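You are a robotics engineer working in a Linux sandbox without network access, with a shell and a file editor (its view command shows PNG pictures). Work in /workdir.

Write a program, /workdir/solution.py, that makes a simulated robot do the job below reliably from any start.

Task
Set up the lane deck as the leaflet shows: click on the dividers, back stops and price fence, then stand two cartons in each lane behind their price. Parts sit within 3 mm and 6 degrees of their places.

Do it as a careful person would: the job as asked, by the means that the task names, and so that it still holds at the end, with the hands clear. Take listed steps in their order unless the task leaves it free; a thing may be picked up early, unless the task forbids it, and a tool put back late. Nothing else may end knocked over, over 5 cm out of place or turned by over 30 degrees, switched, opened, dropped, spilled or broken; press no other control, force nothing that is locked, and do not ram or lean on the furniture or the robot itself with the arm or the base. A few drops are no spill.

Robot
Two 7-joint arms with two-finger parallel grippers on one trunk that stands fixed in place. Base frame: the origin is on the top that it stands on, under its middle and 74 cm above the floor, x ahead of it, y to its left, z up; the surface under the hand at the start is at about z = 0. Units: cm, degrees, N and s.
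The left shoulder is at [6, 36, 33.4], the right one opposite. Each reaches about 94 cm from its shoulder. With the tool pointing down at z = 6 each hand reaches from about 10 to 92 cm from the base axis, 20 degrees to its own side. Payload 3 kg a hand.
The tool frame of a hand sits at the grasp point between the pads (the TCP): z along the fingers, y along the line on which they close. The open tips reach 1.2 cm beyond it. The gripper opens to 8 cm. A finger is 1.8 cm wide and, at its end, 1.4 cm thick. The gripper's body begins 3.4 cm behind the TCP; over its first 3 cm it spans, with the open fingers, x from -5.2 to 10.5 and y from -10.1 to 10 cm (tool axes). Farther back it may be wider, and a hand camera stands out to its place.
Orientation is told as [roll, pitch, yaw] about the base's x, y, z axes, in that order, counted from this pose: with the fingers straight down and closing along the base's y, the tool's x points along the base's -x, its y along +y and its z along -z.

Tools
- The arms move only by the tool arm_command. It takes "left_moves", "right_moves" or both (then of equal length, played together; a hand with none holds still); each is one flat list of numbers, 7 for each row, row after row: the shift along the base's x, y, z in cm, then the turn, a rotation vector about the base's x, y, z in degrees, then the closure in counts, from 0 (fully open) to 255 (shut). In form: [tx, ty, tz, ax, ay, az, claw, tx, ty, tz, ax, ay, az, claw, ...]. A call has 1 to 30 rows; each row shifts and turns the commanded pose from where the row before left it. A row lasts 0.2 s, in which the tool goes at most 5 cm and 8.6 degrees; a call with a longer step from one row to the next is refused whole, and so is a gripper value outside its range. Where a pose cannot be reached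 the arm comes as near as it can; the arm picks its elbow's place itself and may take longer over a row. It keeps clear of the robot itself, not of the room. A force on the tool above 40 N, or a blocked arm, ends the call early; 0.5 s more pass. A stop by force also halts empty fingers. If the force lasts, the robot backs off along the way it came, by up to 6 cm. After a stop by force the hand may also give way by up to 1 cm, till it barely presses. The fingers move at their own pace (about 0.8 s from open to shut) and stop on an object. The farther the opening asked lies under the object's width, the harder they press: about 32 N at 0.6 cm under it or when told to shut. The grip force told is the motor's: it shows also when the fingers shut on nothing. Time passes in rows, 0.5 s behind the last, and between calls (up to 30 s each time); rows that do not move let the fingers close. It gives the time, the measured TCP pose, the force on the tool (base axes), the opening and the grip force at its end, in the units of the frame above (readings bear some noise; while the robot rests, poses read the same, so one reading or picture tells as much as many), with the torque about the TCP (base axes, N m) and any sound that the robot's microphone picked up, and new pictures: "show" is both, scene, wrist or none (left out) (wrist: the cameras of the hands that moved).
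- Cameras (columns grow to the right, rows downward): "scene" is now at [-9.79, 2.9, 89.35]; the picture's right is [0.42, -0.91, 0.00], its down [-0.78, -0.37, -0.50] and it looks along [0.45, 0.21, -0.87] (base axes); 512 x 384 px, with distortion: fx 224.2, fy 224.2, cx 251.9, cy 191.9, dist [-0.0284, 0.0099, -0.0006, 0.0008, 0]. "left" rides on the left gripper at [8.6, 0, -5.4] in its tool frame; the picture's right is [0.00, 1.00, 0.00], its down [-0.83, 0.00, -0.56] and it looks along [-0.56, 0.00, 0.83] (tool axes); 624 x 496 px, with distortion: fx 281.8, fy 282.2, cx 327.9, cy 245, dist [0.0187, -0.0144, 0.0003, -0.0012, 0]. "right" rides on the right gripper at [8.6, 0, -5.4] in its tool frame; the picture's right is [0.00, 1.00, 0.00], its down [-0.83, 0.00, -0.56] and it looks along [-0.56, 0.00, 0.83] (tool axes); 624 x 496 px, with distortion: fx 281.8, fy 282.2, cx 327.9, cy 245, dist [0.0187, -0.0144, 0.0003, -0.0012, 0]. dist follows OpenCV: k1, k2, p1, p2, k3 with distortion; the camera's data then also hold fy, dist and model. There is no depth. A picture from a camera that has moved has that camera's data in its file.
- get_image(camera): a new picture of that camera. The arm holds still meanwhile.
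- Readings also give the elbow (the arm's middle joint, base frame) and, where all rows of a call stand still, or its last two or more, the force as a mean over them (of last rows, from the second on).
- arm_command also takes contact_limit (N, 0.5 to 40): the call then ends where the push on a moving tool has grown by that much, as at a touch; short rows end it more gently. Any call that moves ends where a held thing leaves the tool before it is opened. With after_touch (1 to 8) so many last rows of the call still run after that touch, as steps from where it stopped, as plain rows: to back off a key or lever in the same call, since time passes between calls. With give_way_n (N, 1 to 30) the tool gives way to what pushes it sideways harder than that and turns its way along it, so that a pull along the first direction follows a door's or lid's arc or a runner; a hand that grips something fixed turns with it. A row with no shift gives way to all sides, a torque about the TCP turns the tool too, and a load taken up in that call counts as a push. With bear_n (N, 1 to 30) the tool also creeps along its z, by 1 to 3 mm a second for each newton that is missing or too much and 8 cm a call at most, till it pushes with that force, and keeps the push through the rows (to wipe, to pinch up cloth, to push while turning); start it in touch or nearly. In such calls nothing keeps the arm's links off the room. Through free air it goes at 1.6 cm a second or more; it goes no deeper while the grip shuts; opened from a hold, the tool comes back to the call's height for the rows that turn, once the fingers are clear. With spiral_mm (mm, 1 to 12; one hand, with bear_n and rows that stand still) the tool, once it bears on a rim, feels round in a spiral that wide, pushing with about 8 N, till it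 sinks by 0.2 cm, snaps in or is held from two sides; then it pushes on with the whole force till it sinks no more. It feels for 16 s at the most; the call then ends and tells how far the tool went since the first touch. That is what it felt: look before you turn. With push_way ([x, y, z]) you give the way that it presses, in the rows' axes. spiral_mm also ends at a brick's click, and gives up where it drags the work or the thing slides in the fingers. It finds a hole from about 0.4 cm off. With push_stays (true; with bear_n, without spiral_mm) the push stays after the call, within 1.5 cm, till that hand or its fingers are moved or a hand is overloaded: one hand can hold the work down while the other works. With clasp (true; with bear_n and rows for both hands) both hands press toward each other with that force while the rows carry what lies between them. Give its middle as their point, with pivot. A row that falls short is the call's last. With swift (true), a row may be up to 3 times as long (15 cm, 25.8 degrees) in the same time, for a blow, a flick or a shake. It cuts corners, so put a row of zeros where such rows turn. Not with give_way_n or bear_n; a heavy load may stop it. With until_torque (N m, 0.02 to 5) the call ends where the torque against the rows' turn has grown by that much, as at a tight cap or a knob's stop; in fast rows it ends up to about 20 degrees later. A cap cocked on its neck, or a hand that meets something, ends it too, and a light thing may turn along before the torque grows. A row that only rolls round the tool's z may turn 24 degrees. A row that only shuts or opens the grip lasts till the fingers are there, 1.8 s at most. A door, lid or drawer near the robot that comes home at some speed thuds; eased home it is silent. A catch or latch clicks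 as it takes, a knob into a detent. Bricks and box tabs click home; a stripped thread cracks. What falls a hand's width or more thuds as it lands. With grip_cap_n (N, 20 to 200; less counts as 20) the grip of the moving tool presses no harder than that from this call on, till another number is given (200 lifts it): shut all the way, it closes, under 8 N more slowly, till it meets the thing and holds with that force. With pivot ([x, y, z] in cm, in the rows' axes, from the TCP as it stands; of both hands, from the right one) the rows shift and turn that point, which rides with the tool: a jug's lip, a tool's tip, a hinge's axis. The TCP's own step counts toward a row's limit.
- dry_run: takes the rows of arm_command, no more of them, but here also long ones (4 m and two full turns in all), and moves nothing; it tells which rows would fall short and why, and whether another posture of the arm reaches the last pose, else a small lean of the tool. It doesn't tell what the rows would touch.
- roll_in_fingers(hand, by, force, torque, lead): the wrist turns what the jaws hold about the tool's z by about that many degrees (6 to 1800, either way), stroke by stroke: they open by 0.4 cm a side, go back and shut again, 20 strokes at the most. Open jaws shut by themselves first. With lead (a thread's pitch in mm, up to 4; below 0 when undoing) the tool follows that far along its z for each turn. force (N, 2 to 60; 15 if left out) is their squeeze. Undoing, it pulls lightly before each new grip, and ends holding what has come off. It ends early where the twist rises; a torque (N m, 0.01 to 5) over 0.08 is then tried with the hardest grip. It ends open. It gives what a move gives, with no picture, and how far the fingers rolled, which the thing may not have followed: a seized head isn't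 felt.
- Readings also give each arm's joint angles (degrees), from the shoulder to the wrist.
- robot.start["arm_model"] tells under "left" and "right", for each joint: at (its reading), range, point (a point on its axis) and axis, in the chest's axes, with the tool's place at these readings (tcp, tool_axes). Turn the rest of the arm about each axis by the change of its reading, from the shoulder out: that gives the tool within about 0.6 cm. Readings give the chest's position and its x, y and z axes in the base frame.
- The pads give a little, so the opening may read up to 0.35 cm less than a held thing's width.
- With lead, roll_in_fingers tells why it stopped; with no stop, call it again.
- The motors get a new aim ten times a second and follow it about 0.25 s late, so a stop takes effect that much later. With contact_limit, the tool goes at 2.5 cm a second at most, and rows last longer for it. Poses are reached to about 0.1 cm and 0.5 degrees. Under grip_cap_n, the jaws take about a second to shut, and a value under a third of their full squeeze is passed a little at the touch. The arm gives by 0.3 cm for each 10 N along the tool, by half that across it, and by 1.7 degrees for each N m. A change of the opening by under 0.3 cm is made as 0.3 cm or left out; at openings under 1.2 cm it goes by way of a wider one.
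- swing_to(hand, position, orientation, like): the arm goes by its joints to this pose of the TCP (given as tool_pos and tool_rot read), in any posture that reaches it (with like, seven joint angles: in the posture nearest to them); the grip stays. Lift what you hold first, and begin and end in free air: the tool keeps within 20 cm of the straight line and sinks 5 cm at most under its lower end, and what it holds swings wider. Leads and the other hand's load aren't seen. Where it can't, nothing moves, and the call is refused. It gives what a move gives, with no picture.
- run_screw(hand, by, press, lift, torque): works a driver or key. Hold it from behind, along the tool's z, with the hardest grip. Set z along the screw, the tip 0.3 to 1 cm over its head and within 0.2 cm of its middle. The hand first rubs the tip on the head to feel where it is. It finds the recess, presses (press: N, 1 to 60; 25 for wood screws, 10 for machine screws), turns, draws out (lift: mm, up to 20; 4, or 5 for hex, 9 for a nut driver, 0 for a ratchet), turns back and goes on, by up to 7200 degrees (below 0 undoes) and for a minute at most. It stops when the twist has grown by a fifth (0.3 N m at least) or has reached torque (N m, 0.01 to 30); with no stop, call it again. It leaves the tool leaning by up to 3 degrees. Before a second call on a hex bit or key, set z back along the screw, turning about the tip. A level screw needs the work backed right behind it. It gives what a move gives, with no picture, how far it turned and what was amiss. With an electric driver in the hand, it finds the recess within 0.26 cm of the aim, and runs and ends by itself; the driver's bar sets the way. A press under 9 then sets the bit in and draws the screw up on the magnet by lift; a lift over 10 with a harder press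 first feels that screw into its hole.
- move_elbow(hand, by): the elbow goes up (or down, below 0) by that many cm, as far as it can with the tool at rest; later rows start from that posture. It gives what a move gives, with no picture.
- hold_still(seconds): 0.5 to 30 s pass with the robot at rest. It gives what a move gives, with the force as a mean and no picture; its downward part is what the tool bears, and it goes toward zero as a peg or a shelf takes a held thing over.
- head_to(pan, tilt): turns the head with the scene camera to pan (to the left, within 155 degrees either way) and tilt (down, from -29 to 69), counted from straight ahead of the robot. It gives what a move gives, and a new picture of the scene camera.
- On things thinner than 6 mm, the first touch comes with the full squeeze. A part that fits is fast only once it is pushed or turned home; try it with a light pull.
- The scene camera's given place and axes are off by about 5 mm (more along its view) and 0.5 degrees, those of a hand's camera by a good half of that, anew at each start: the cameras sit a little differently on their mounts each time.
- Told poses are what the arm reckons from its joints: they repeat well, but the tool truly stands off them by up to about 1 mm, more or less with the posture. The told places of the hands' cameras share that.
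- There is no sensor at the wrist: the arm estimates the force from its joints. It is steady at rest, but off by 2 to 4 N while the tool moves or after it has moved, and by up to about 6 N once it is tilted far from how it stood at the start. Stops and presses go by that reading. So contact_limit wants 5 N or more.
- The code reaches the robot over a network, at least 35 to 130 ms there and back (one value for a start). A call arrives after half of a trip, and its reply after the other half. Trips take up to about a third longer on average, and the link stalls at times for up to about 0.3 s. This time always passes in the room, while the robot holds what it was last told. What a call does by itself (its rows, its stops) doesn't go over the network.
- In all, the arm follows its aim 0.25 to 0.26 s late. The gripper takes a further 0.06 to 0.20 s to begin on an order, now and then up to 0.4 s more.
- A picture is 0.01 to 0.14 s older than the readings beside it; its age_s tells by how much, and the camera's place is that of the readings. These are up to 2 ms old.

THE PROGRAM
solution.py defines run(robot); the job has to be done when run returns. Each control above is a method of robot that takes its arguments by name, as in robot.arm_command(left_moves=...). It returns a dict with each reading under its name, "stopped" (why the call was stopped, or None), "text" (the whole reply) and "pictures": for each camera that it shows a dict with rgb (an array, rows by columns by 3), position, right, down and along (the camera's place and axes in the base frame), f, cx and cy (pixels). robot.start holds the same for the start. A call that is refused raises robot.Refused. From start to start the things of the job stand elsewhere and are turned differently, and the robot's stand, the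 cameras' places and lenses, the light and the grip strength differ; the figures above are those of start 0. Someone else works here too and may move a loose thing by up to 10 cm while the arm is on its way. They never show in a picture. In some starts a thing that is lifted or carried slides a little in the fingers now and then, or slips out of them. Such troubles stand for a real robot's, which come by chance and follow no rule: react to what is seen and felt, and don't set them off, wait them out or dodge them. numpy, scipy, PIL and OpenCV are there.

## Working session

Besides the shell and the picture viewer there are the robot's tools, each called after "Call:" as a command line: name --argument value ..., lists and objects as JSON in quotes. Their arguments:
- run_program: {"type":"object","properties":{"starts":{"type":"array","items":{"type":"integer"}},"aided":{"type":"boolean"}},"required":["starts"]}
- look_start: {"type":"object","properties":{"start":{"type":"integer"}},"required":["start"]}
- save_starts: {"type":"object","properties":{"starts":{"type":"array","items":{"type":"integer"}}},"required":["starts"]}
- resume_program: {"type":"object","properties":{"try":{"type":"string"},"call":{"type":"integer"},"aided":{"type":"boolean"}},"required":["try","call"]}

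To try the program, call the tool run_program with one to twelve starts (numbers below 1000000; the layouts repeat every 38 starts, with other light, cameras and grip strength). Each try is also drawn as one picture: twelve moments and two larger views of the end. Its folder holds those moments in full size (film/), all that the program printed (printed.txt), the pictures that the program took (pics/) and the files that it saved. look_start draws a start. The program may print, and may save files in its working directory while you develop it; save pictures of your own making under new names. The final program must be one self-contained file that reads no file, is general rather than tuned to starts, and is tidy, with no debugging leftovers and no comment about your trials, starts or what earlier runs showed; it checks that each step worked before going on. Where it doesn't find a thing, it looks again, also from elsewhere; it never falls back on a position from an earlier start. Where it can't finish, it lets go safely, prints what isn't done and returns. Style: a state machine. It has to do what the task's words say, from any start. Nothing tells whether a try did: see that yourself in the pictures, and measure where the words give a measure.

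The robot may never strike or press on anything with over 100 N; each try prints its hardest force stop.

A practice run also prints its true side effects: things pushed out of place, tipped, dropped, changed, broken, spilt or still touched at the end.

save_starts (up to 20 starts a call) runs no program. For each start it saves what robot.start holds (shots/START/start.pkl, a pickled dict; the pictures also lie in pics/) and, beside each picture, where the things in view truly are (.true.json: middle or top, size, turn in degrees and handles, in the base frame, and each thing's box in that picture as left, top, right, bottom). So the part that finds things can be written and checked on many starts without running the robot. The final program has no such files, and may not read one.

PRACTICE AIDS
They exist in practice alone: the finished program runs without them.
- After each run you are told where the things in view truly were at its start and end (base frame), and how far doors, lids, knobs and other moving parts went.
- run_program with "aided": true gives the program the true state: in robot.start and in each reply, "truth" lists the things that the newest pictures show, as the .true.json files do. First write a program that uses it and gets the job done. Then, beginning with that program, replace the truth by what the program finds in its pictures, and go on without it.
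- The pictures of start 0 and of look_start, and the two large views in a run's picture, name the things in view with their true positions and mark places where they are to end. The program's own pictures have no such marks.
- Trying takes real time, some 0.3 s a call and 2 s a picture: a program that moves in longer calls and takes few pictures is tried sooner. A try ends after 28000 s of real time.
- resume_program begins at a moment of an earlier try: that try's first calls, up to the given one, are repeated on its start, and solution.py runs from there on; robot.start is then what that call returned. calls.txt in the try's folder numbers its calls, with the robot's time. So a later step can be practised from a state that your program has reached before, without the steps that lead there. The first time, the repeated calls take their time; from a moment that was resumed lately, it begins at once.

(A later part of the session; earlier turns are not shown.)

```bash
cd /workdir && sed -n 176,262p runs/028_start9/notes.txt | cut -c1-230; for r in 015_start3 017_start1 017_start2 019_start0 019_start10 023_start2; do echo "== $r"; grep -n -B4 -A3 "pop" runs/$r/notes.txt | cut -c1-200; done
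```

```text
  #137 arm_c left rows=4 t=236.7 [33.29, 38.71, 9.47] [-0.1, 15.1, 0.2] F [0.3, 0.8, -2.0] w 1.46 e 65.7 q [-21, -7, 17, 168, 2, 33, -6]
STATE choose 4
  PLAN Move left divider [28.41 66.26  2.  ] -> divider 1 [33.36 46.29  1.4 ] grip [0.  0.  3.1] 0.3 z [ 0.26  0.   -0.97] cost 2.2 cpu 2.4
STATE approach 
  #140 arm_c left rows=10 t=242.6 [28.43, 66.24, 8.14] [-0.2, 14.8, -3.5] F [1.1, 0.4, 0.4] w 2.04 e 63.61 q [-44, 8, -7, 153, -22, 30, -34]
  #141 picture 29 left
    TRUTH approach divider off(tool) [0.02 0.14 0.  ] tilt 0 yaw -94.0 mine 86.1 
   agree approach back stop [40.4  64.31  2.8 ] 0.98 0.37 
   agree approach back stop [42.07 56.67  2.8 ] 0.00 0.00 
   agree approach divider [28.41 66.3   2.  ] 0.97 1.00 
  #142 arm_c left rows=2 t=244.2 [28.47, 66.26, 6.11] [-0.3, 14.8, -3.5] F [0.8, 1.1, 0.2] w 2.04 e 62.7 q [-44, 12, -8, 153, -24, 27, -33]
  #143 arm_c left rows=7 t=246.1 [28.42, 66.34, 3.16] [-0.3, 14.9, -3.5] F [1.2, -0.7, 0.4] w 2.04 e 61.12 q [-46, 17, -7, 151, -27, 22, -30]
STATE grip 
  #144 arm_c left rows=1 t=247.1 [28.42, 66.34, 3.16] [-0.3, 14.8, -3.5] F [1.3, -0.8, 0.4] w 0.25 e 61.12 q [-46, 17, -7, 151, -27, 22, -30]
STATE carry 
  #145 arm_c left rows=10 t=249.7 [33.39, 46.34, 6.35] [-0.3, 14.9, 0.6] F [2.7, 0.4, -0.3] w 0.25 e 64.49 q [-29, 3, 9, 165, -12, 26, -9]
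STATE aim 
  #146 picture 30 left
    TRUTH aim divider off(tool) [-0.02  0.1  -0.02] tilt 0 yaw -89.0 mine 90.3 
  AIM divider slide [ 0.01 -0.04 -0.    0.1   0.   -0.23] deck [-0.    0.05 -0.03 -0.01  0.08  0.11]
STATE click 
  #147 arm_c left rows=2 t=251.1 [33.39, 46.39, 5.44] [-0.3, 15.0, 0.6] F [1.5, 0.9, 0.8] w 0.25 e 64.09 q [-29, 6, 8, 164, -14, 25, -8]
  #148 arm_c left rows=4 t=253.2 [33.38, 46.46, 4.87] [-0.5, 14.9, 0.2] F [1.7, -2.6, -0.5] w 0.25 e 63.8 q [-29, 7, 8, 164, -15, 24, -7]
  #149 arm_c left rows=5 t=254.8 [33.38, 46.46, 4.58] [-0.4, 14.9, 0.2] F [-3.8, -6.0, 19.0] w 0.25 e 63.6 q [-29, 8, 7, 164, -15, 23, -6] HEARD snap
  #150 arm_c left rows=1 t=255.5 [33.34, 46.48, 4.61] [-0.5, 15.0, 0.3] F [1.1, -3.8, -1.1] w 0.25 e 63.69 q [-29, 8, 7, 164, -15, 23, -7] HEARD pop
  #151 arm_c left rows=1 t=256.5 [33.28, 46.54, 4.61] [-0.5, 14.7, 0.6] F [1.9, 1.3, 1.2] w 1.46 e 63.7 q [-29, 8, 7, 164, -15, 23, -7]
  #152 arm_c left rows=1 t=257.2 [33.28, 46.39, 4.84] [0.0, 14.9, 0.2] F [1.0, 1.7, -0.1] w 1.46 e 63.8 q [-29, 7, 7, 164, -16, 24, -6]
  #153 arm_c left rows=1 t=258.2 [33.28, 46.39, 4.85] [0.0, 14.9, 0.2] F [1.2, 2.2, 0.0] w 0.25 e 63.8 q [-29, 7, 7, 164, -16, 24, -6]
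  #154 arm_c left rows=5 t=259.7 [33.26, 46.38, 4.72] [0.0, 15.0, 0.2] F [-7.3, -1.1, 24.8] w 0.25 e 63.7 q [-29, 7, 7, 164, -16, 23, -6] HEARD snap
  #155 arm_c left rows=1 t=260.5 [33.26, 46.38, 4.72] [0.0, 15.0, 0.2] F [-1.2, 0.6, 0.7] w 0.25 e 63.7 q [-29, 7, 7, 164, -16, 23, -6]
STATE release 
  #156 arm_c left rows=1 t=261.4 [33.26, 46.38, 4.71] [0.0, 15.0, 0.2] F [-0.7, 0.5, 0.1] w 1.46 e 63.7 q [-29, 7, 7, 164, -16, 23, -6]
  #157 arm_c left rows=4 t=262.8 [33.23, 46.4, 9.74] [0.0, 14.9, 0.2] F [0.7, -0.1, -2.4] w 1.46 e 65.62 q [-28, -5, 9, 166, -7, 33, -12]
STATE choose 5
STATE secure 
STATE approach 
  #160 arm_c left rows=5 t=268.1 [33.35, 38.57, 9.47] [0.0, 30.0, 0.5] F [0.4, -0.1, -1.5] w 2.04 e 64.77 q [-20, 1, 16, 158, -3, 51, -1]
  #161 picture 31 left
    TRUTH approach divider off(tool) [-0.03  0.11 -0.02] tilt 0 yaw -90.0 mine -90.0 
   agree approach price fence [47.52 36.24  1.7 ] 1.00 0.03 
  #162 arm_c left rows=2 t=269.9 [33.39, 38.62, 7.49] [-0.1, 29.9, 0.5] F [0.2, -1.3, -0.1] w 2.04 e 64.09 q [-20, 5, 15, 158, -5, 47, 0]
  #163 arm_c left rows=6 t=271.6 [33.37, 38.65, 4.53] [-0.1, 29.9, 0.5] F [0.0, 0.2, 0.5] w 2.04 e 62.71 q [-23, 12, 17, 157, -9, 42, 3]
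STATE grip 
  #164 arm_c left rows=1 t=272.6 [33.37, 38.68, 4.53] [-0.1, 29.9, 0.4] F [0.7, 1.1, 0.8] w 0.25 e 62.71 q [-23, 12, 17, 157, -9, 42, 3]
STATE press_again 
  #165 arm_c left rows=5 t=274.1 [33.38, 38.68, 4.53] [0.0, 30.0, 0.4] F [-7.5, -1.2, 31.3] w 0.25 e 62.7 q [-23, 12, 17, 157, -9, 42, 3]
  #166 arm_c left rows=1 t=274.9 [33.37, 38.68, 4.53] [0.0, 29.9, 0.4] F [0.5, -0.5, 1.5] w 0.25 e 62.71 q [-23, 12, 17, 157, -9, 42, 3]
STATE release 
  #167 arm_c left rows=1 t=275.8 [33.37, 38.68, 4.52] [0.0, 29.9, 0.4] F [0.8, -0.7, 0.7] w 1.46 e 62.71 q [-23, 12, 17, 157, -9, 42, 3]
  #168 arm_c left rows=4 t=277.2 [33.31, 38.62, 9.57] [-0.1, 29.8, 0.3] F [1.8, 0.2, -2.1] w 1.46 e 64.9 q [-23, 1, 18, 158, -3, 51, -2]
STATE choose 6
STATE secure 
STATE approach 
  #171 arm_c left rows=5 t=281.0 [33.39, 46.35, 9.52] [-0.1, 14.9, 0.5] F [-0.3, -1.3, -1.7] w 2.04 e 65.5 q [-30, -4, 10, 166, -7, 33, -12]
  #172 picture 32 left
    TRUTH approach divider off(tool) [-0.03  0.11 -0.01] tilt 0 yaw -90.0 mine 90.0 
   agree approach back stop [42.07 56.67  2.8 ] 0.99 0.64 
   agree approach price fence [47.52 36.24  1.7 ] 0.99 0.36 
  #173 arm_c left rows=2 t=282.7 [33.41, 46.3, 7.51] [-0.1, 14.9, 0.4] F [1.1, 0.0, 1.3] w 2.04 e 64.9 q [-30, 0, 10, 165, -10, 29, -10]
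  #174 arm_c left rows=6 t=284.4 [33.43, 46.3, 4.5] [-0.1, 14.9, 0.5] F [1.6, 1.2, -0.5] w 2.04 e 63.6 q [-30, 8, 8, 164, -16, 23, -5]
STATE grip 
  #175 arm_c left rows=1 t=285.4 [33.43, 46.34, 4.5] [0.0, 14.9, 0.3] F [1.4, 3.6, 0.6] w 0.25 e 63.6 q [-30, 8, 8, 164, -17, 23, -5] HEARD pop
STATE press_again 
  #176 arm_c left rows=5 t=286.9 [33.43, 46.35, 4.49] [0.1, 14.9, 0.5] F [-6.3, -0.1, 27.7] w 0.25 e 63.6 q [-30, 8, 8, 164, -17, 23, -5] HEARD snap
  #177 arm_c left rows=1 t=287.7 [33.41, 46.35, 4.49] [0.0, 14.8, 0.5] F [3.0, 4.8, -0.1] w 0.25 e 63.6 q [-30, 8, 8, 164, -17, 23, -5] HEARD pop
STATE release 
  #178 arm_c left rows=1 t=288.7 [33.38, 46.34, 4.48] [0.1, 14.8, 0.6] F [2.0, 1.5, 0.4] w 1.46 e 63.6 q [-30, 8, 8, 164, -17, 23, -5] HEARD snap
  #179 arm_c left rows=4 t=290.0 [33.46, 46.29, 9.48] [0.1, 14.8, 0.6] F [1.4, 1.4, -1.4] w 1.46 e 65.5 q [-29, -4, 10, 166, -7, 33, -12]
STATE choose 7
STATE secure 
STATE approach 
  #182 arm_c left rows=5 t=294.8 [33.33, 38.64, 9.52] [0.1, 29.9, 0.1] F [0.6, 0.2, 1.1] w 2.04 e 64.81 q [-22, 1, 17, 158, -3, 51, -2]
  #183 picture 33 left
    TRUTH approach divider off(tool) [-0.03  0.11 -0.02] tilt 0 yaw -90.0 mine -90.0 
   agree approach price fence [47.52 36.24  1.7 ] 1.00 0.03 
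  #184 arm_c left rows=2 t=296.5 [33.31, 38.66, 7.46] [0.0, 29.9, 0.7] F [2.3, -0.9, -0.5] w 2.04 e 64.1 q [-22, 5, 16, 158, -5, 47, 0]
  #185 arm_c left rows=6 t=298.3 [33.38, 38.66, 4.5] [0.0, 29.9, 0.7] F [0.7, 0.0, -1.7] w 2.04 e 62.71 q [-25, 12, 19, 157, -10, 42, 4]
STATE grip 
  #186 arm_c left rows=1 t=299.4 [33.38, 38.69, 4.51] [0.0, 29.9, 0.5] F [1.3, 1.1, -1.8] w 0.25 e 62.71 q [-25, 12, 19, 157, -10, 42, 4]
STATE press_again 
  #187 arm_c left rows=5 t=301.0 [33.38, 38.69, 4.51] [0.1, 29.9, 0.5] F [-4.8, 0.7, 28.1] w 0.25 e 62.71 q [-25, 12, 18, 157, -10, 42, 4]
  #188 arm_c left rows=1 t=301.8 [33.37, 38.65, 4.5] [0.1, 29.9, 0.5] F [0.8, 3.4, -1.1] w 0.25 e 62.71 q [-25, 12, 18, 157, -10, 42, 4] HEARD pop
STATE release 
  #189 arm_c left rows=1 t=302.7 [33.36, 38.63, 4.5] [0.2, 29.8, 1.0] F [0.0, 0.3, -1.8] w 1.46 e 62.69 q [-25, 12, 18, 157, -10, 42, 4] HEARD snap
  #190 arm_c left rows=4 t=304.1 [33.34, 38.61, 9.58] [0.2, 29.7, 1.0] F [-0.4, -0.1, -1.6] w 1.46 e 64.89 q [-25, 1, 20, 158, -3, 51, -1]
STATE choose 8
STATE secure 
== 015_start3
262-  #182 arm_c left rows=1 t=264.4 [33.56, -15.29, 6.17] [-0.5, 0.8, -89.9] F [10.3, 3.7, 15.0] w 0.35 q [-81, -39, 143, 116, 39, 38, -54] HEARD snap
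263-  #183 arm_c left rows=1 t=265.2 [33.56, -15.28, 6.17] [-0.5, 0.7, -90.0] F [15.3, -4.1, -5.0] w 0.35 q [-81, -39, 143, 117, 39, 38, -54]
264-STATE release
265-  #184 arm_c left rows=1 t=267.0 [33.62, -15.33, 6.18] [-0.4, 1.0, -90.0] F [-0.3, 0.5, -1.0] w 1.44 q [-80, -39, 142, 116, 38, 38, -53]
266:  #185 arm_c left rows=4 t=268.4 [32.87, -15.27, 11.22] [-1.8, 0.7, -90.3] F [1.1, -0.4, -1.6] w 1.44 q [-76, -33, 138, 118, 35, 43, -51] HEARD pop
267-STATE choose
268-  PLAN Move left back stop [49.27 21.1   2.8 ] -> back stop 3 [35.82 -7.88  1.4 ] grip [-1.1  0.   5. ] 0.4 z [ 0.  0. -1.] cost 0.0 cpu 0.7
269-STATE approach
== 017_start1
835-  #502 arm_c left rows=1 t=728.0 [28.2, 12.61, 14.72] [0.6, -14.9, -179.7] F [1.4, 1.0, -1.3] w 6.17 q [-77, 28, 111, 162, -24, 43, -121]
836-  #503 swing left rows=0 t=728.9 [28.19, 12.61, 14.71] [0.6, -14.8, -179.7] F [0.8, -0.1, -1.1] w 6.17 q [-75, 30, 108, 162, -27, 44, -119]
837-  #504 swing left rows=0 t=730.5 [28.39, 12.76, 11.53] [-4.7, -20.6, -174.8] F [0.4, 0.2, -1.1] w 6.17 q [-59, 21, 93, 158, -15, 43, -125] STOPPED stopped (left hand): the force on the tool passed
838-    TEXT stops so far: 1, the hardest at 55 N | stopped (left hand): the force on the tool passed its limit at 55 N (the readings are from after the stop); the commanded pose is now the measured o
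839:  #505 swing left rows=0 t=732.2 [26.74, 14.05, 8.93] [-9.2, -23.5, -175.6] F [0.5, -4.5, 3.8] w 6.44 q [-36, 10, 75, 158, 0, 42, -137] HEARD pop STOPPED stopped (left hand): the force on the tool
840:    TEXT heard: pop | stops so far: 2, the hardest at 55 N | stopped (left hand): the force on the tool passed its limit at 43 N (the readings are from after the stop); the commanded pose is now t
841-  #506 swing left rows=0 t=733.7 [27.1, 14.31, 9.21] [-4.5, -21.0, -178.3] F [1.0, -1.9, 4.2] w 6.34 q [-18, 0, 60, 161, 18, 39, -153] STOPPED stopped (left hand): the force on the tool passed its
842-    TEXT stops so far: 3, the hardest at 55 N | stopped (left hand): the force on the tool passed its limit at 45 N (the readings are from after the stop); the commanded pose is now the measured o
843-  #507 swing left rows=0 t=735.5 [28.06, 14.6, 10.93] [-1.7, -18.4, -179.5] F [1.4, -0.9, -0.2] w 6.07 q [9, -5, 33, 162, 22, 40, -158] STOPPED stopped (left hand): the held thing left the tool; t
== 017_start2
556-   agree approach back stop [35.03  0.27  2.8 ] 0.66 0.72 
557-  #365 arm_c right rows=3 t=517.4 [33.93, 0.24, 7.91] [0.0, 0.0, 94.7] F [0.9, -1.8, -1.2] w 2.03 q [45, 15, 6, 145, -5, 20, -39]
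558-  #366 arm_c right rows=6 t=519.2 [33.99, 0.1, 5.08] [0.0, 0.0, 94.6] F [-0.2, -1.5, -0.5] w 2.03 q [46, 20, 5, 144, -6, 16, -38]
559-STATE grip
560:  #367 arm_c right rows=1 t=520.2 [34.26, 0.15, 5.25] [-0.7, -0.3, 94.3] F [4.8, -1.1, -0.4] w 0.9 q [46, 20, 5, 144, -7, 16, -37] HEARD pop
561-  #368 arm_c right rows=1 t=521.6 [34.27, 0.16, 5.27] [-0.5, -0.5, 94.4] F [-0.8, -0.8, -0.9] w 1.36 q [46, 20, 5, 144, -7, 16, -38] HEARD snap
562-  #369 arm_c right rows=4 t=523.0 [33.98, 0.1, 10.08] [0.1, -0.1, 95.0] F [-0.2, -1.1, -2.1] w 1.36 q [44, 11, 8, 146, -4, 23, -40]
563-PRINT back stop: the grip missed it
== 019_start0
649-  #424 arm_c right rows=5 t=702.0 [25.13, 19.29, 4.57] [-0.1, -0.2, 90.1] F [1.9, -3.3, 17.1] w 0.26 e 52.68 q [-72, -41, 144, 116, 42, 36, -46]
650-  #425 arm_c right rows=1 t=702.8 [25.13, 19.29, 4.57] [-0.1, -0.3, 90.1] F [1.2, -3.9, 20.3] w 0.26 e 52.68 q [-72, -41, 144, 116, 42, 36, -46]
651-  #426 arm_c right rows=1 t=703.6 [25.13, 19.29, 4.57] [-0.1, -0.3, 90.1] F [-0.1, -7.3, 26.5] w 0.26 e 52.68 q [-72, -41, 144, 116, 42, 36, -46]
652-  #427 arm_c right rows=1 t=704.4 [25.13, 19.29, 4.57] [-0.1, -0.3, 90.1] F [5.2, 4.3, -0.7] w 0.26 e 52.7 q [-72, -41, 144, 116, 42, 36, -46]
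653:  #428 arm_c right rows=11 t=707.2 [25.05, 19.23, 9.61] [0.0, -0.1, 90.3] F [0.5, 0.7, 0.2] w 0.26 e 55.49 q [-68, -36, 138, 118, 37, 40, -44] HEARD pop
654-PRINT the price fence did not click
655-STATE put_aside
656-STATE carry
== 019_start10
512-STATE put_down
513-  #330 arm_c left rows=30 t=518.4 [42.32, 12.07, 12.22] [-179.5, 79.0, 0.8] F [1.5, 0.9, -5.2] w 4.08 e 55.7 q [45, 33, 12, 154, -123, 110, 1] STOPPED stopped in row 14 (left hand): the force on t
514-    TEXT left joints allow a turn about the tool's z of: [210.0, -140.0] | the left wrist leant on something, up to 5 N | stopped in row 14 (left hand): the force on the tool changed by as much as
515-  #331 arm_c left rows=1 t=519.9 [42.32, 12.06, 12.21] [-179.5, 79.0, 0.8] F [1.4, 1.3, -5.3] w 4.89 e 55.7 q [45, 33, 12, 154, -123, 110, 1] HEARD thud
516:  #332 arm_c left rows=4 t=521.2 [37.34, 12.09, 11.26] [-179.7, 79.0, 0.6] F [0.8, 2.4, -2.1] w 4.89 e 54.6 q [49, 36, 17, 156, -115, 114, 5] HEARD pop
517-PRINT back stop: it was put down where it hung
518-STATE search_near
519-  #334 arm_c left rows=30 t=528.0 [46.62, 12.07, 26.27] [0.0, 26.0, -13.4] F [-0.3, 2.2, -0.5] w 7.99 e 63.91 q [21, 6, 7, 119, 6, 80, 13]
== 023_start2
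355-STATE put_down 
356-  #241 arm_c right rows=22 t=426.3 [41.76, -4.21, 6.96] [64.6, -27.0, 36.3] F [-0.8, -0.1, 0.9] w 0.82 e 55.8 q [-3, 33, 25, 132, 72, 58, -98] STOPPED stopped in row 10 (right hand): the force on 
357-    TEXT right joints allow a turn about the tool's z of: [210.0, -110.0] | stops so far: 1, the hardest at 40 N | stopped in row 10 (right hand): the force on the tool passed its limit at 40 N (t
358-  #242 arm_c right rows=1 t=427.3 [41.75, -4.22, 6.96] [64.6, -27.0, 36.3] F [-0.2, -0.4, 0.0] w 1.52 e 55.8 q [-3, 33, 25, 132, 72, 58, -98]
359:  #243 arm_c right rows=4 t=428.6 [43.61, -8.48, 8.89] [64.6, -27.0, 36.2] F [0.6, 0.7, -1.6] w 1.52 e 57.2 q [-6, 29, 22, 133, 67, 63, -96] HEARD pop
360-PRINT divider: it was put down where it hung
361-STATE search_near 
362-  #245 arm_c right rows=20 t=433.6 [47.17, -7.75, 26.91] [0.1, 19.7, -0.1] F [-0.2, 0.5, -1.6] w 7.96 e 64.0 q [-4, 6, 36, 119, 7, 72, 29]
```

```bash
cd /workdir && rm -rf runs/028_start9/pics && sed -n 100,235p runs/028_start19/notes.txt | cut -c1-200
```

```text
   agree approach divider [29.66 42.08  2.  ] 0.46 0.73 
  #96 arm_c left rows=3 t=162.1 [31.05, 46.53, 6.09] [-0.1, 15.1, 2.5] F [0.7, 0.3, 0.4] w 2.04 e 64.7 q [-22, 2, 0, 168, -12, 25, -8]
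  #97 arm_c left rows=6 t=163.8 [31.12, 46.54, 3.06] [-0.1, 15.1, 2.5] F [1.8, 0.5, 0.9] w 2.04 e 63.2 q [-22, 10, -2, 167, -16, 18, -5]
STATE grip 
  #98 arm_c left rows=1 t=165.0 [31.11, 46.54, 3.06] [-0.1, 15.1, 2.5] F [1.8, 0.4, 1.0] w 0.27 e 63.2 q [-22, 10, -2, 167, -16, 18, -5]
STATE carry 
  #99 arm_c left rows=25 t=170.3 [33.23, 4.89, 10.07] [-0.1, 15.0, 0.4] F [1.0, -0.4, -0.4] w 0.0 e 63.19 q [12, 11, 33, 147, 8, 35, 38] STOPPED stopped in row 23 (left hand): the held thing left the 
    TEXT left joints allow a turn about the tool's z of: [290.0, -80.0] | stopped in row 23 (left hand): the held thing left the tool; the commanded pose is now the measured one
STATE dropped 
  #100 arm_c left rows=1 t=171.3 [33.22, 4.92, 10.05] [-0.1, 15.0, 0.4] F [0.8, -0.5, -0.3] w 1.4 e 63.19 q [12, 10, 33, 147, 9, 35, 38]
  #101 arm_c left rows=4 t=172.7 [33.25, 4.9, 15.1] [-0.2, 14.9, 0.4] F [1.9, -0.2, 0.2] w 1.4 e 64.8 q [11, 1, 35, 146, 15, 44, 35]
PRINT divider: it slipped from the fingers
STATE search_near 
  #103 arm_c left rows=4 t=175.0 [40.65, 9.64, 25.87] [0.1, 29.9, 0.3] F [2.1, -0.2, -1.7] w 7.99 e 64.79 q [4, 1, 27, 127, 15, 79, 25]
  #104 picture 24 left
  #106 arm_c left rows=30 t=182.1 [29.0, 5.79, 20.78] [-16.5, 1.6, 141.5] F [0.8, 0.1, -0.4] w 7.99 e 65.79 q [32, -17, 27, 156, -12, 44, -152]
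  #107 arm_c left rows=7 t=184.0 [26.22, 4.85, 19.45] [-20.0, -4.5, 91.5] F [1.6, 0.4, -1.0] w 7.99 e 65.71 q [40, -19, 23, 163, -24, 32, -187]
  #108 picture 25 left
  #110 arm_c left rows=30 t=191.1 [27.67, 8.13, 20.36] [-4.4, -5.1, -48.4] F [0.8, -1.7, -1.4] w 7.99 e 64.32 q [18, -28, 38, 165, 35, 38, -23]
  #111 arm_c left rows=8 t=193.2 [28.12, 8.89, 20.65] [0.1, -5.1, 10.1] F [1.8, 0.6, 0.3] w 7.99 e 61.39 q [4, -37, 56, 163, 38, 44, 36]
  #112 move_ left rows=0 t=194.8 [28.16, 8.93, 20.66] [0.1, -5.1, 9.9] F [1.2, 0.2, -0.5] w 7.99 e 65.3 q [34, -25, 21, 165, 7, 37, 57]
  #113 picture 26 left
  #115 arm_c left rows=11 t=198.0 [32.54, 11.11, 21.2] [-0.1, 5.0, -70.2] F [0.8, 0.4, -0.3] w 7.99 e 66.0 q [43, -19, 1, 157, -2, 46, -24]
  #116 picture 27 left
  #118 arm_c left rows=11 t=201.1 [37.14, 12.28, 20.62] [0.0, -5.3, -150.3] F [0.4, 0.6, -0.5] w 7.99 e 65.91 q [54, -15, -19, 154, 0, 42, -115]
  #119 picture 28 left
   agree update rose soap carton [ 43.74 -12.43   4.25] 0.81 3.76 
   agree update rose soap carton [ 41.46 -22.38   4.25] 0.84 1.97 
   agree update air freshener carton [13.89 -3.9   3.9 ] 0.93 2.54 
   agree update air freshener carton [ 26.07 -21.54   3.9 ] 0.49 1.31 
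   agree update flush block carton [ 53.37 -26.28   3.5 ] 0.85 1.69 
   agree update flush block carton [ 52.18 -11.2    3.5 ] 0.90 2.19 
   agree update moth ball carton [ 32.45 -23.23   3.7 ] 0.90 2.13 
   agree update moth ball carton [ 34.71 -12.06   3.7 ] 0.91 3.85 
   agree update back stop [62.68 42.82  2.8 ] 0.98 0.12 
   agree update back stop [58.43 35.58  2.8 ] 0.80 0.74 
   agree update back stop [45.   28.17  2.8 ] 0.92 2.75 
   agree update back stop [43.04 50.83  2.8 ] 0.89 1.21 
   agree update price fence [49.76 12.87  1.7 ] 0.76 3.08 
   agree update divider [25.51 53.04  2.  ] 0.83 0.95 
   agree update divider [25.76 32.49  2.  ] 0.96 3.40 
   agree update divider [33.34 -4.34  3.4 ] 0.36 4.19 at place
   agree update divider [29.66 42.08  2.  ] 0.92 1.89 
STATE search_table 
  #121 arm_c left rows=21 t=210.5 [41.17, 10.94, 31.02] [0.0, 10.0, 0.3] F [0.8, -0.4, 0.5] w 7.99 e 66.08 q [33, -14, 0, 136, 6, 67, 31]
  #122 picture 29 left
  #124 arm_c left rows=5 t=212.4 [45.09, 29.13, 30.85] [-0.2, 10.1, 0.0] F [0.3, 0.8, 0.4] w 7.99 e 65.91 q [24, -19, -14, 141, -3, 68, 12]
  #125 picture 30 left
  #127 arm_c left rows=6 t=214.7 [47.77, 51.02, 30.98] [-0.2, 15.2, 0.3] F [0.7, -0.9, -0.4] w 7.99 e 65.69 q [12, -9, -29, 129, -9, 74, -12]
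  #128 picture 31 left
  #130 arm_c left rows=4 t=217.3 [36.52, 57.0, 29.89] [-0.1, 30.1, 0.1] F [2.2, 0.3, -0.6] w 7.99 e 65.71 q [9, -14, -35, 135, -19, 86, -16]
  #131 picture 32 left
  #133 arm_c left rows=5 t=219.4 [36.05, 41.03, 29.04] [0.0, 35.1, 0.0] F [1.7, 0.3, 0.4] w 7.99 e 65.81 q [16, -18, -22, 141, -8, 91, 0]
  #134 picture 33 left
  #136 arm_c left rows=4 t=221.2 [36.5, 26.99, 29.85] [0.3, 30.2, 0.2] F [1.4, -0.2, -1.1] w 7.99 e 65.9 q [24, -19, -11, 142, 4, 87, 14]
  #137 picture 34 left
  #139 arm_c left rows=20 t=226.9 [11.94, 89.97, 39.37] [0.0, 0.3, 70.2] F [2.1, 0.9, -0.9] w 7.99 e 64.61 q [-3, -14, -76, 112, -14, 72, -3]
  #140 swing left rows=0 t=229.9 [11.96, 89.94, 39.41] [-0.1, 0.3, 70.3] F [0.8, 0.2, -0.3] w 7.99 e 65.41 q [-75, -3, -9, 113, 0, 71, -13]
  #142 arm_c right rows=30 t=237.0 [40.16, 7.34, 31.24] [0.0, 9.7, -2.2] F [-0.3, -1.8, -0.2] w 7.99 e 63.09 q [-62, -16, 106, 113, 24, 71, 37]
  #143 arm_c right rows=1 t=237.8 [41.15, 11.07, 30.85] [-0.1, 10.0, 0.1] F [0.2, -1.0, -1.7] w 7.99 e 60.68 q [-71, -25, 114, 104, 30, 75, 33]
  #144 move_ right rows=0 t=239.2 [41.11, 11.07, 30.87] [0.0, 10.1, 0.0] F [-0.4, -2.3, -0.1] w 7.99 e 62.39 q [-94, -14, 142, 106, 17, 71, 42]
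  #145 picture 35 right
  #147 arm_c right rows=11 t=242.4 [48.01, -27.97, 43.44] [-0.1, -0.1, 0.1] F [0.3, -0.5, -1.1] w 7.99 e 61.91 q [-110, 38, 134, 127, -26, 82, 34]
  #148 move_ right rows=0 t=244.0 [48.0, -27.93, 43.42] [-0.1, -0.1, 0.1] F [0.7, -2.4, -1.0] w 7.99 e 65.19 q [-145, 26, 160, 128, -9, 76, 19]
  #149 swing right rows=0 t=249.4 [48.0, -27.89, 43.42] [0.0, 0.0, 0.1] F [1.1, -2.1, -0.3] w 7.99 e 65.61 q [11, -24, 0, 128, 0, 76, 11]
  #151 arm_c right rows=7 t=251.8 [45.05, -6.95, 30.86] [-0.3, 9.8, -0.1] F [0.4, -1.5, 1.6] w 7.99 e 65.5 q [20, -4, 15, 126, 7, 67, 31]
  #152 picture 36 right
  #154 arm_c right rows=6 t=253.9 [47.68, -29.12, 30.98] [0.3, 14.7, 0.1] F [0.3, -0.4, -0.1] w 7.99 e 65.98 q [8, -12, 0, 133, 3, 73, 7]
  #155 picture 37 right
  #157 arm_c right rows=4 t=255.7 [36.36, -34.84, 29.87] [0.0, 29.6, 0.1] F [-1.1, -1.1, -0.9] w 7.99 e 65.81 q [5, -22, -3, 144, 0, 87, 2]
  #158 picture 38 right
  #160 arm_c right rows=5 t=257.8 [35.91, -18.9, 29.02] [-0.2, 34.8, -0.2] F [-0.8, -2.4, -1.2] w 7.99 e 66.01 q [14, -12, 8, 137, 14, 88, 17]
  #161 picture 39 right
  #163 arm_c right rows=4 t=259.7 [36.47, -4.85, 29.78] [0.0, 29.9, 0.1] F [0.0, -3.0, -1.3] w 7.99 e 65.39 q [21, -3, 16, 126, 19, 82, 31]
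  #164 picture 40 right
   agree update rose soap carton [ 43.74 -12.43   4.25] 0.87 5.00 
   agree update rose soap carton [ 41.46 -22.38   4.25] 0.88 4.57 
   agree update air freshener carton [13.91 -3.98  3.9 ] 0.92 3.75 
   agree update air freshener carton [ 26.07 -21.54   3.9 ] 0.76 3.69 
   agree update flush block carton [ 53.37 -26.28   3.5 ] 0.94 4.88 
   agree update flush block carton [ 52.18 -11.2    3.5 ] 0.91 5.00 
   agree update moth ball carton [ 32.45 -23.23   3.7 ] 0.93 5.00 
   agree update moth ball carton [ 34.71 -12.06   3.7 ] 0.90 5.00 
   agree update back stop [62.68 42.82  2.8 ] 0.94 3.53 
   agree update back stop [58.43 35.58  2.8 ] 0.95 3.54 
   agree update back stop [45.04 28.18  2.8 ] 0.93 3.64 
   agree update back stop [43.04 50.83  2.8 ] 0.92 4.05 
   agree update price fence [49.81 12.87  1.7 ] 0.66 3.28 
   agree update divider [25.51 53.04  2.  ] 0.95 3.35 
   agree update divider [25.76 32.49  2.  ] 0.96 3.36 
   agree update divider [33.34 -4.34  3.4 ] 0.46 4.38 at place
   agree update divider [29.66 42.08  2.  ] 0.92 3.99 
STATE choose 2
  #166 arm_c right rows=27 t=286.3 [11.94, -90.04, 39.5] [-0.3, -0.1, -69.9] F [-0.6, -1.1, -0.5] w 7.99 e 65.29 q [-28, -5, -54, 113, -5, 70, -10]
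  #167 swing right rows=0 t=288.7 [11.96, -90.02, 39.52] [-0.4, -0.1, -69.8] F [-0.2, -1.5, -1.3] w 7.99 e 65.42 q [-80, -3, -3, 113, 0, 70, -14]
  PLAN Move left divider [29.63 42.06  2.  ] -> divider 4 [33.35  3.36  1.4 ] grip [0.  0.  3.1] 0.3 z [-0.5   0.   -0.87] cost 4.7 cpu 6.9
STATE approach 
  #170 arm_c left rows=16 t=293.4 [29.55, 42.12, 8.05] [0.0, 30.2, -3.4] F [1.2, -0.5, -0.2] w 1.97 e 65.0 q [-43, 0, 32, 164, -10, 46, -5]
  #171 picture 41 left
    TRUTH approach divider off(tool) [-0.06 -0.06 -0.03] tilt 0 yaw -93.0 mine -93.1 
   agree approach back stop [43.01 50.8   2.8 ] 0.00 0.00 
   agree approach divider [25.5 53.   2. ] 0.78 0.86 
   agree approach divider [25.72 32.46  2.  ] 0.70 0.88 
   agree approach divider [29.66 41.99  2.  ] 0.97 1.00 
  #172 arm_c left rows=2 t=295.0 [29.68, 41.95, 6.14] [0.0, 30.2, -3.4] F [2.9, -0.5, -0.2] w 1.97 e 64.21 q [-43, 6, 31, 163, -16, 43, -1]
  #173 arm_c left rows=6 t=296.8 [29.66, 42.01, 3.13] [0.0, 30.2, -3.3] F [0.6, -0.8, 1.2] w 1.97 e 62.3 q [-45, 14, 30, 161, -26, 39, 7]
STATE grip 
  #174 arm_c left rows=1 t=297.7 [29.66, 42.02, 3.15] [0.0, 30.2, -3.3] F [0.6, -0.5, 1.3] w 0.27 e 62.31 q [-45, 14, 30, 161, -26, 39, 7]
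STATE carry 
  #175 arm_c left rows=21 t=302.7 [33.34, 3.39, 6.35] [0.0, 30.3, -0.4] F [1.6, 0.2, -0.5] w 0.27 e 57.5 q [-6, 31, 47, 135, -4, 46, 44]
  #176 move_ left rows=0 t=304.0 [33.33, 3.44, 6.38] [-0.1, 30.2, -0.4] F [1.3, 0.1, 0.1] w 0.27 e 59.39 q [14, 24, 28, 135, 12, 47, 32]
STATE aim 
  #177 picture 42 left
    TRUTH aim divider off(tool) [ 0.01 -0.01  0.04] tilt 0 yaw -90.0 mine -90.3 
  AIM divider slide [ 0.    0.01 -0.    0.03  0.01 -0.05] deck [ 0.07 -0.08 -0.02  0.01  0.   -0.01]
STATE click 
  #178 arm_c left rows=2 t=306.2 [33.42, 3.29, 5.59] [0.0, 30.2, -0.4] F [0.6, 0.2, -0.3] w 0.27 e 58.91 q [14, 25, 28, 135, 11, 46, 32]
  #179 arm_c left rows=4 t=307.6 [33.44, 3.33, 4.88] [0.0, 30.2, -0.4] F [2.5, 0.6, -0.7] w 0.27 e 58.5 q [14, 26, 28, 135, 11, 45, 32]
  #180 arm_c left rows=5 t=309.1 [33.43, 3.3, 4.55] [0.0, 30.3, -0.4] F [-1.0, 2.7, 11.4] w 0.27 e 58.31 q [15, 27, 27, 134, 11, 45, 32] HEARD snap
  #181 arm_c left rows=1 t=309.9 [33.42, 3.32, 4.55] [-0.1, 30.2, -0.4] F [3.8, -0.2, -4.0] w 0.27 e 58.31 q [15, 27, 28, 135, 11, 45, 32]
STATE release 
  #182 arm_c left rows=1 t=310.9 [33.43, 3.32, 4.65] [-0.1, 30.2, -0.4] F [2.3, -0.2, -0.4] w 1.36 e 58.31 q [15, 27, 28, 135, 11, 45, 32]
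  #183 arm_c left rows=4 t=312.2 [33.39, 3.31, 9.63] [-0.1, 30.2, -0.4] F [1.5, -0.1, 0.0] w 1.36 e 60.99 q [13, 19, 30, 136, 14, 51, 32]
STATE choose 3
  PLAN Move left divider [25.5 53.   2. ] -> divider 3 [33.36 11.06  1.4 ] grip [0.  0.  3.1] 0.3 z [-0.5   0.   -0.87] cost 5.1 cpu 5.3
STATE approach 
  #186 arm_c left rows=17 t=321.8 [25.56, 53.0, 8.1] [0.2, 30.0, 26.8] F [0.7, 0.2, 1.2] w 1.96 e 64.7 q [-28, 2, -10, 161, -8, 47, -5]
  #187 picture 43 left
    TRUTH approach divider off(tool) [-0.04 -0.13 -0.02] tilt 0 yaw -63.0 mine -63.1 
   agree approach back stop [43.01 50.8   2.8 ] 0.00 0.00 
   agree approach divider [25.61 52.92  2.  ] 0.93 1.00 
  #188 arm_c left rows=3 t=323.3 [25.65, 52.89, 6.1] [0.2, 30.1, 26.2] F [0.4, 0.6, 0.7] w 1.96 e 63.89 q [-28, 6, -9, 160, -7, 43, -5]
  #189 arm_c left rows=6 t=325.1 [25.7, 52.9, 3.08] [0.2, 30.1, 26.3] F [0.6, -0.3, 0.7] w 1.96 e 62.3 q [-28, 13, -9, 159, -6, 37, -5]
STATE grip 
  #190 arm_c left rows=1 t=326.1 [25.7, 52.9, 3.08] [0.2, 30.1, 26.2] F [0.6, -0.2, 0.7] w 0.27 e 62.3 q [-28, 13, -9, 159, -6, 37, -5]
STATE carry 
```

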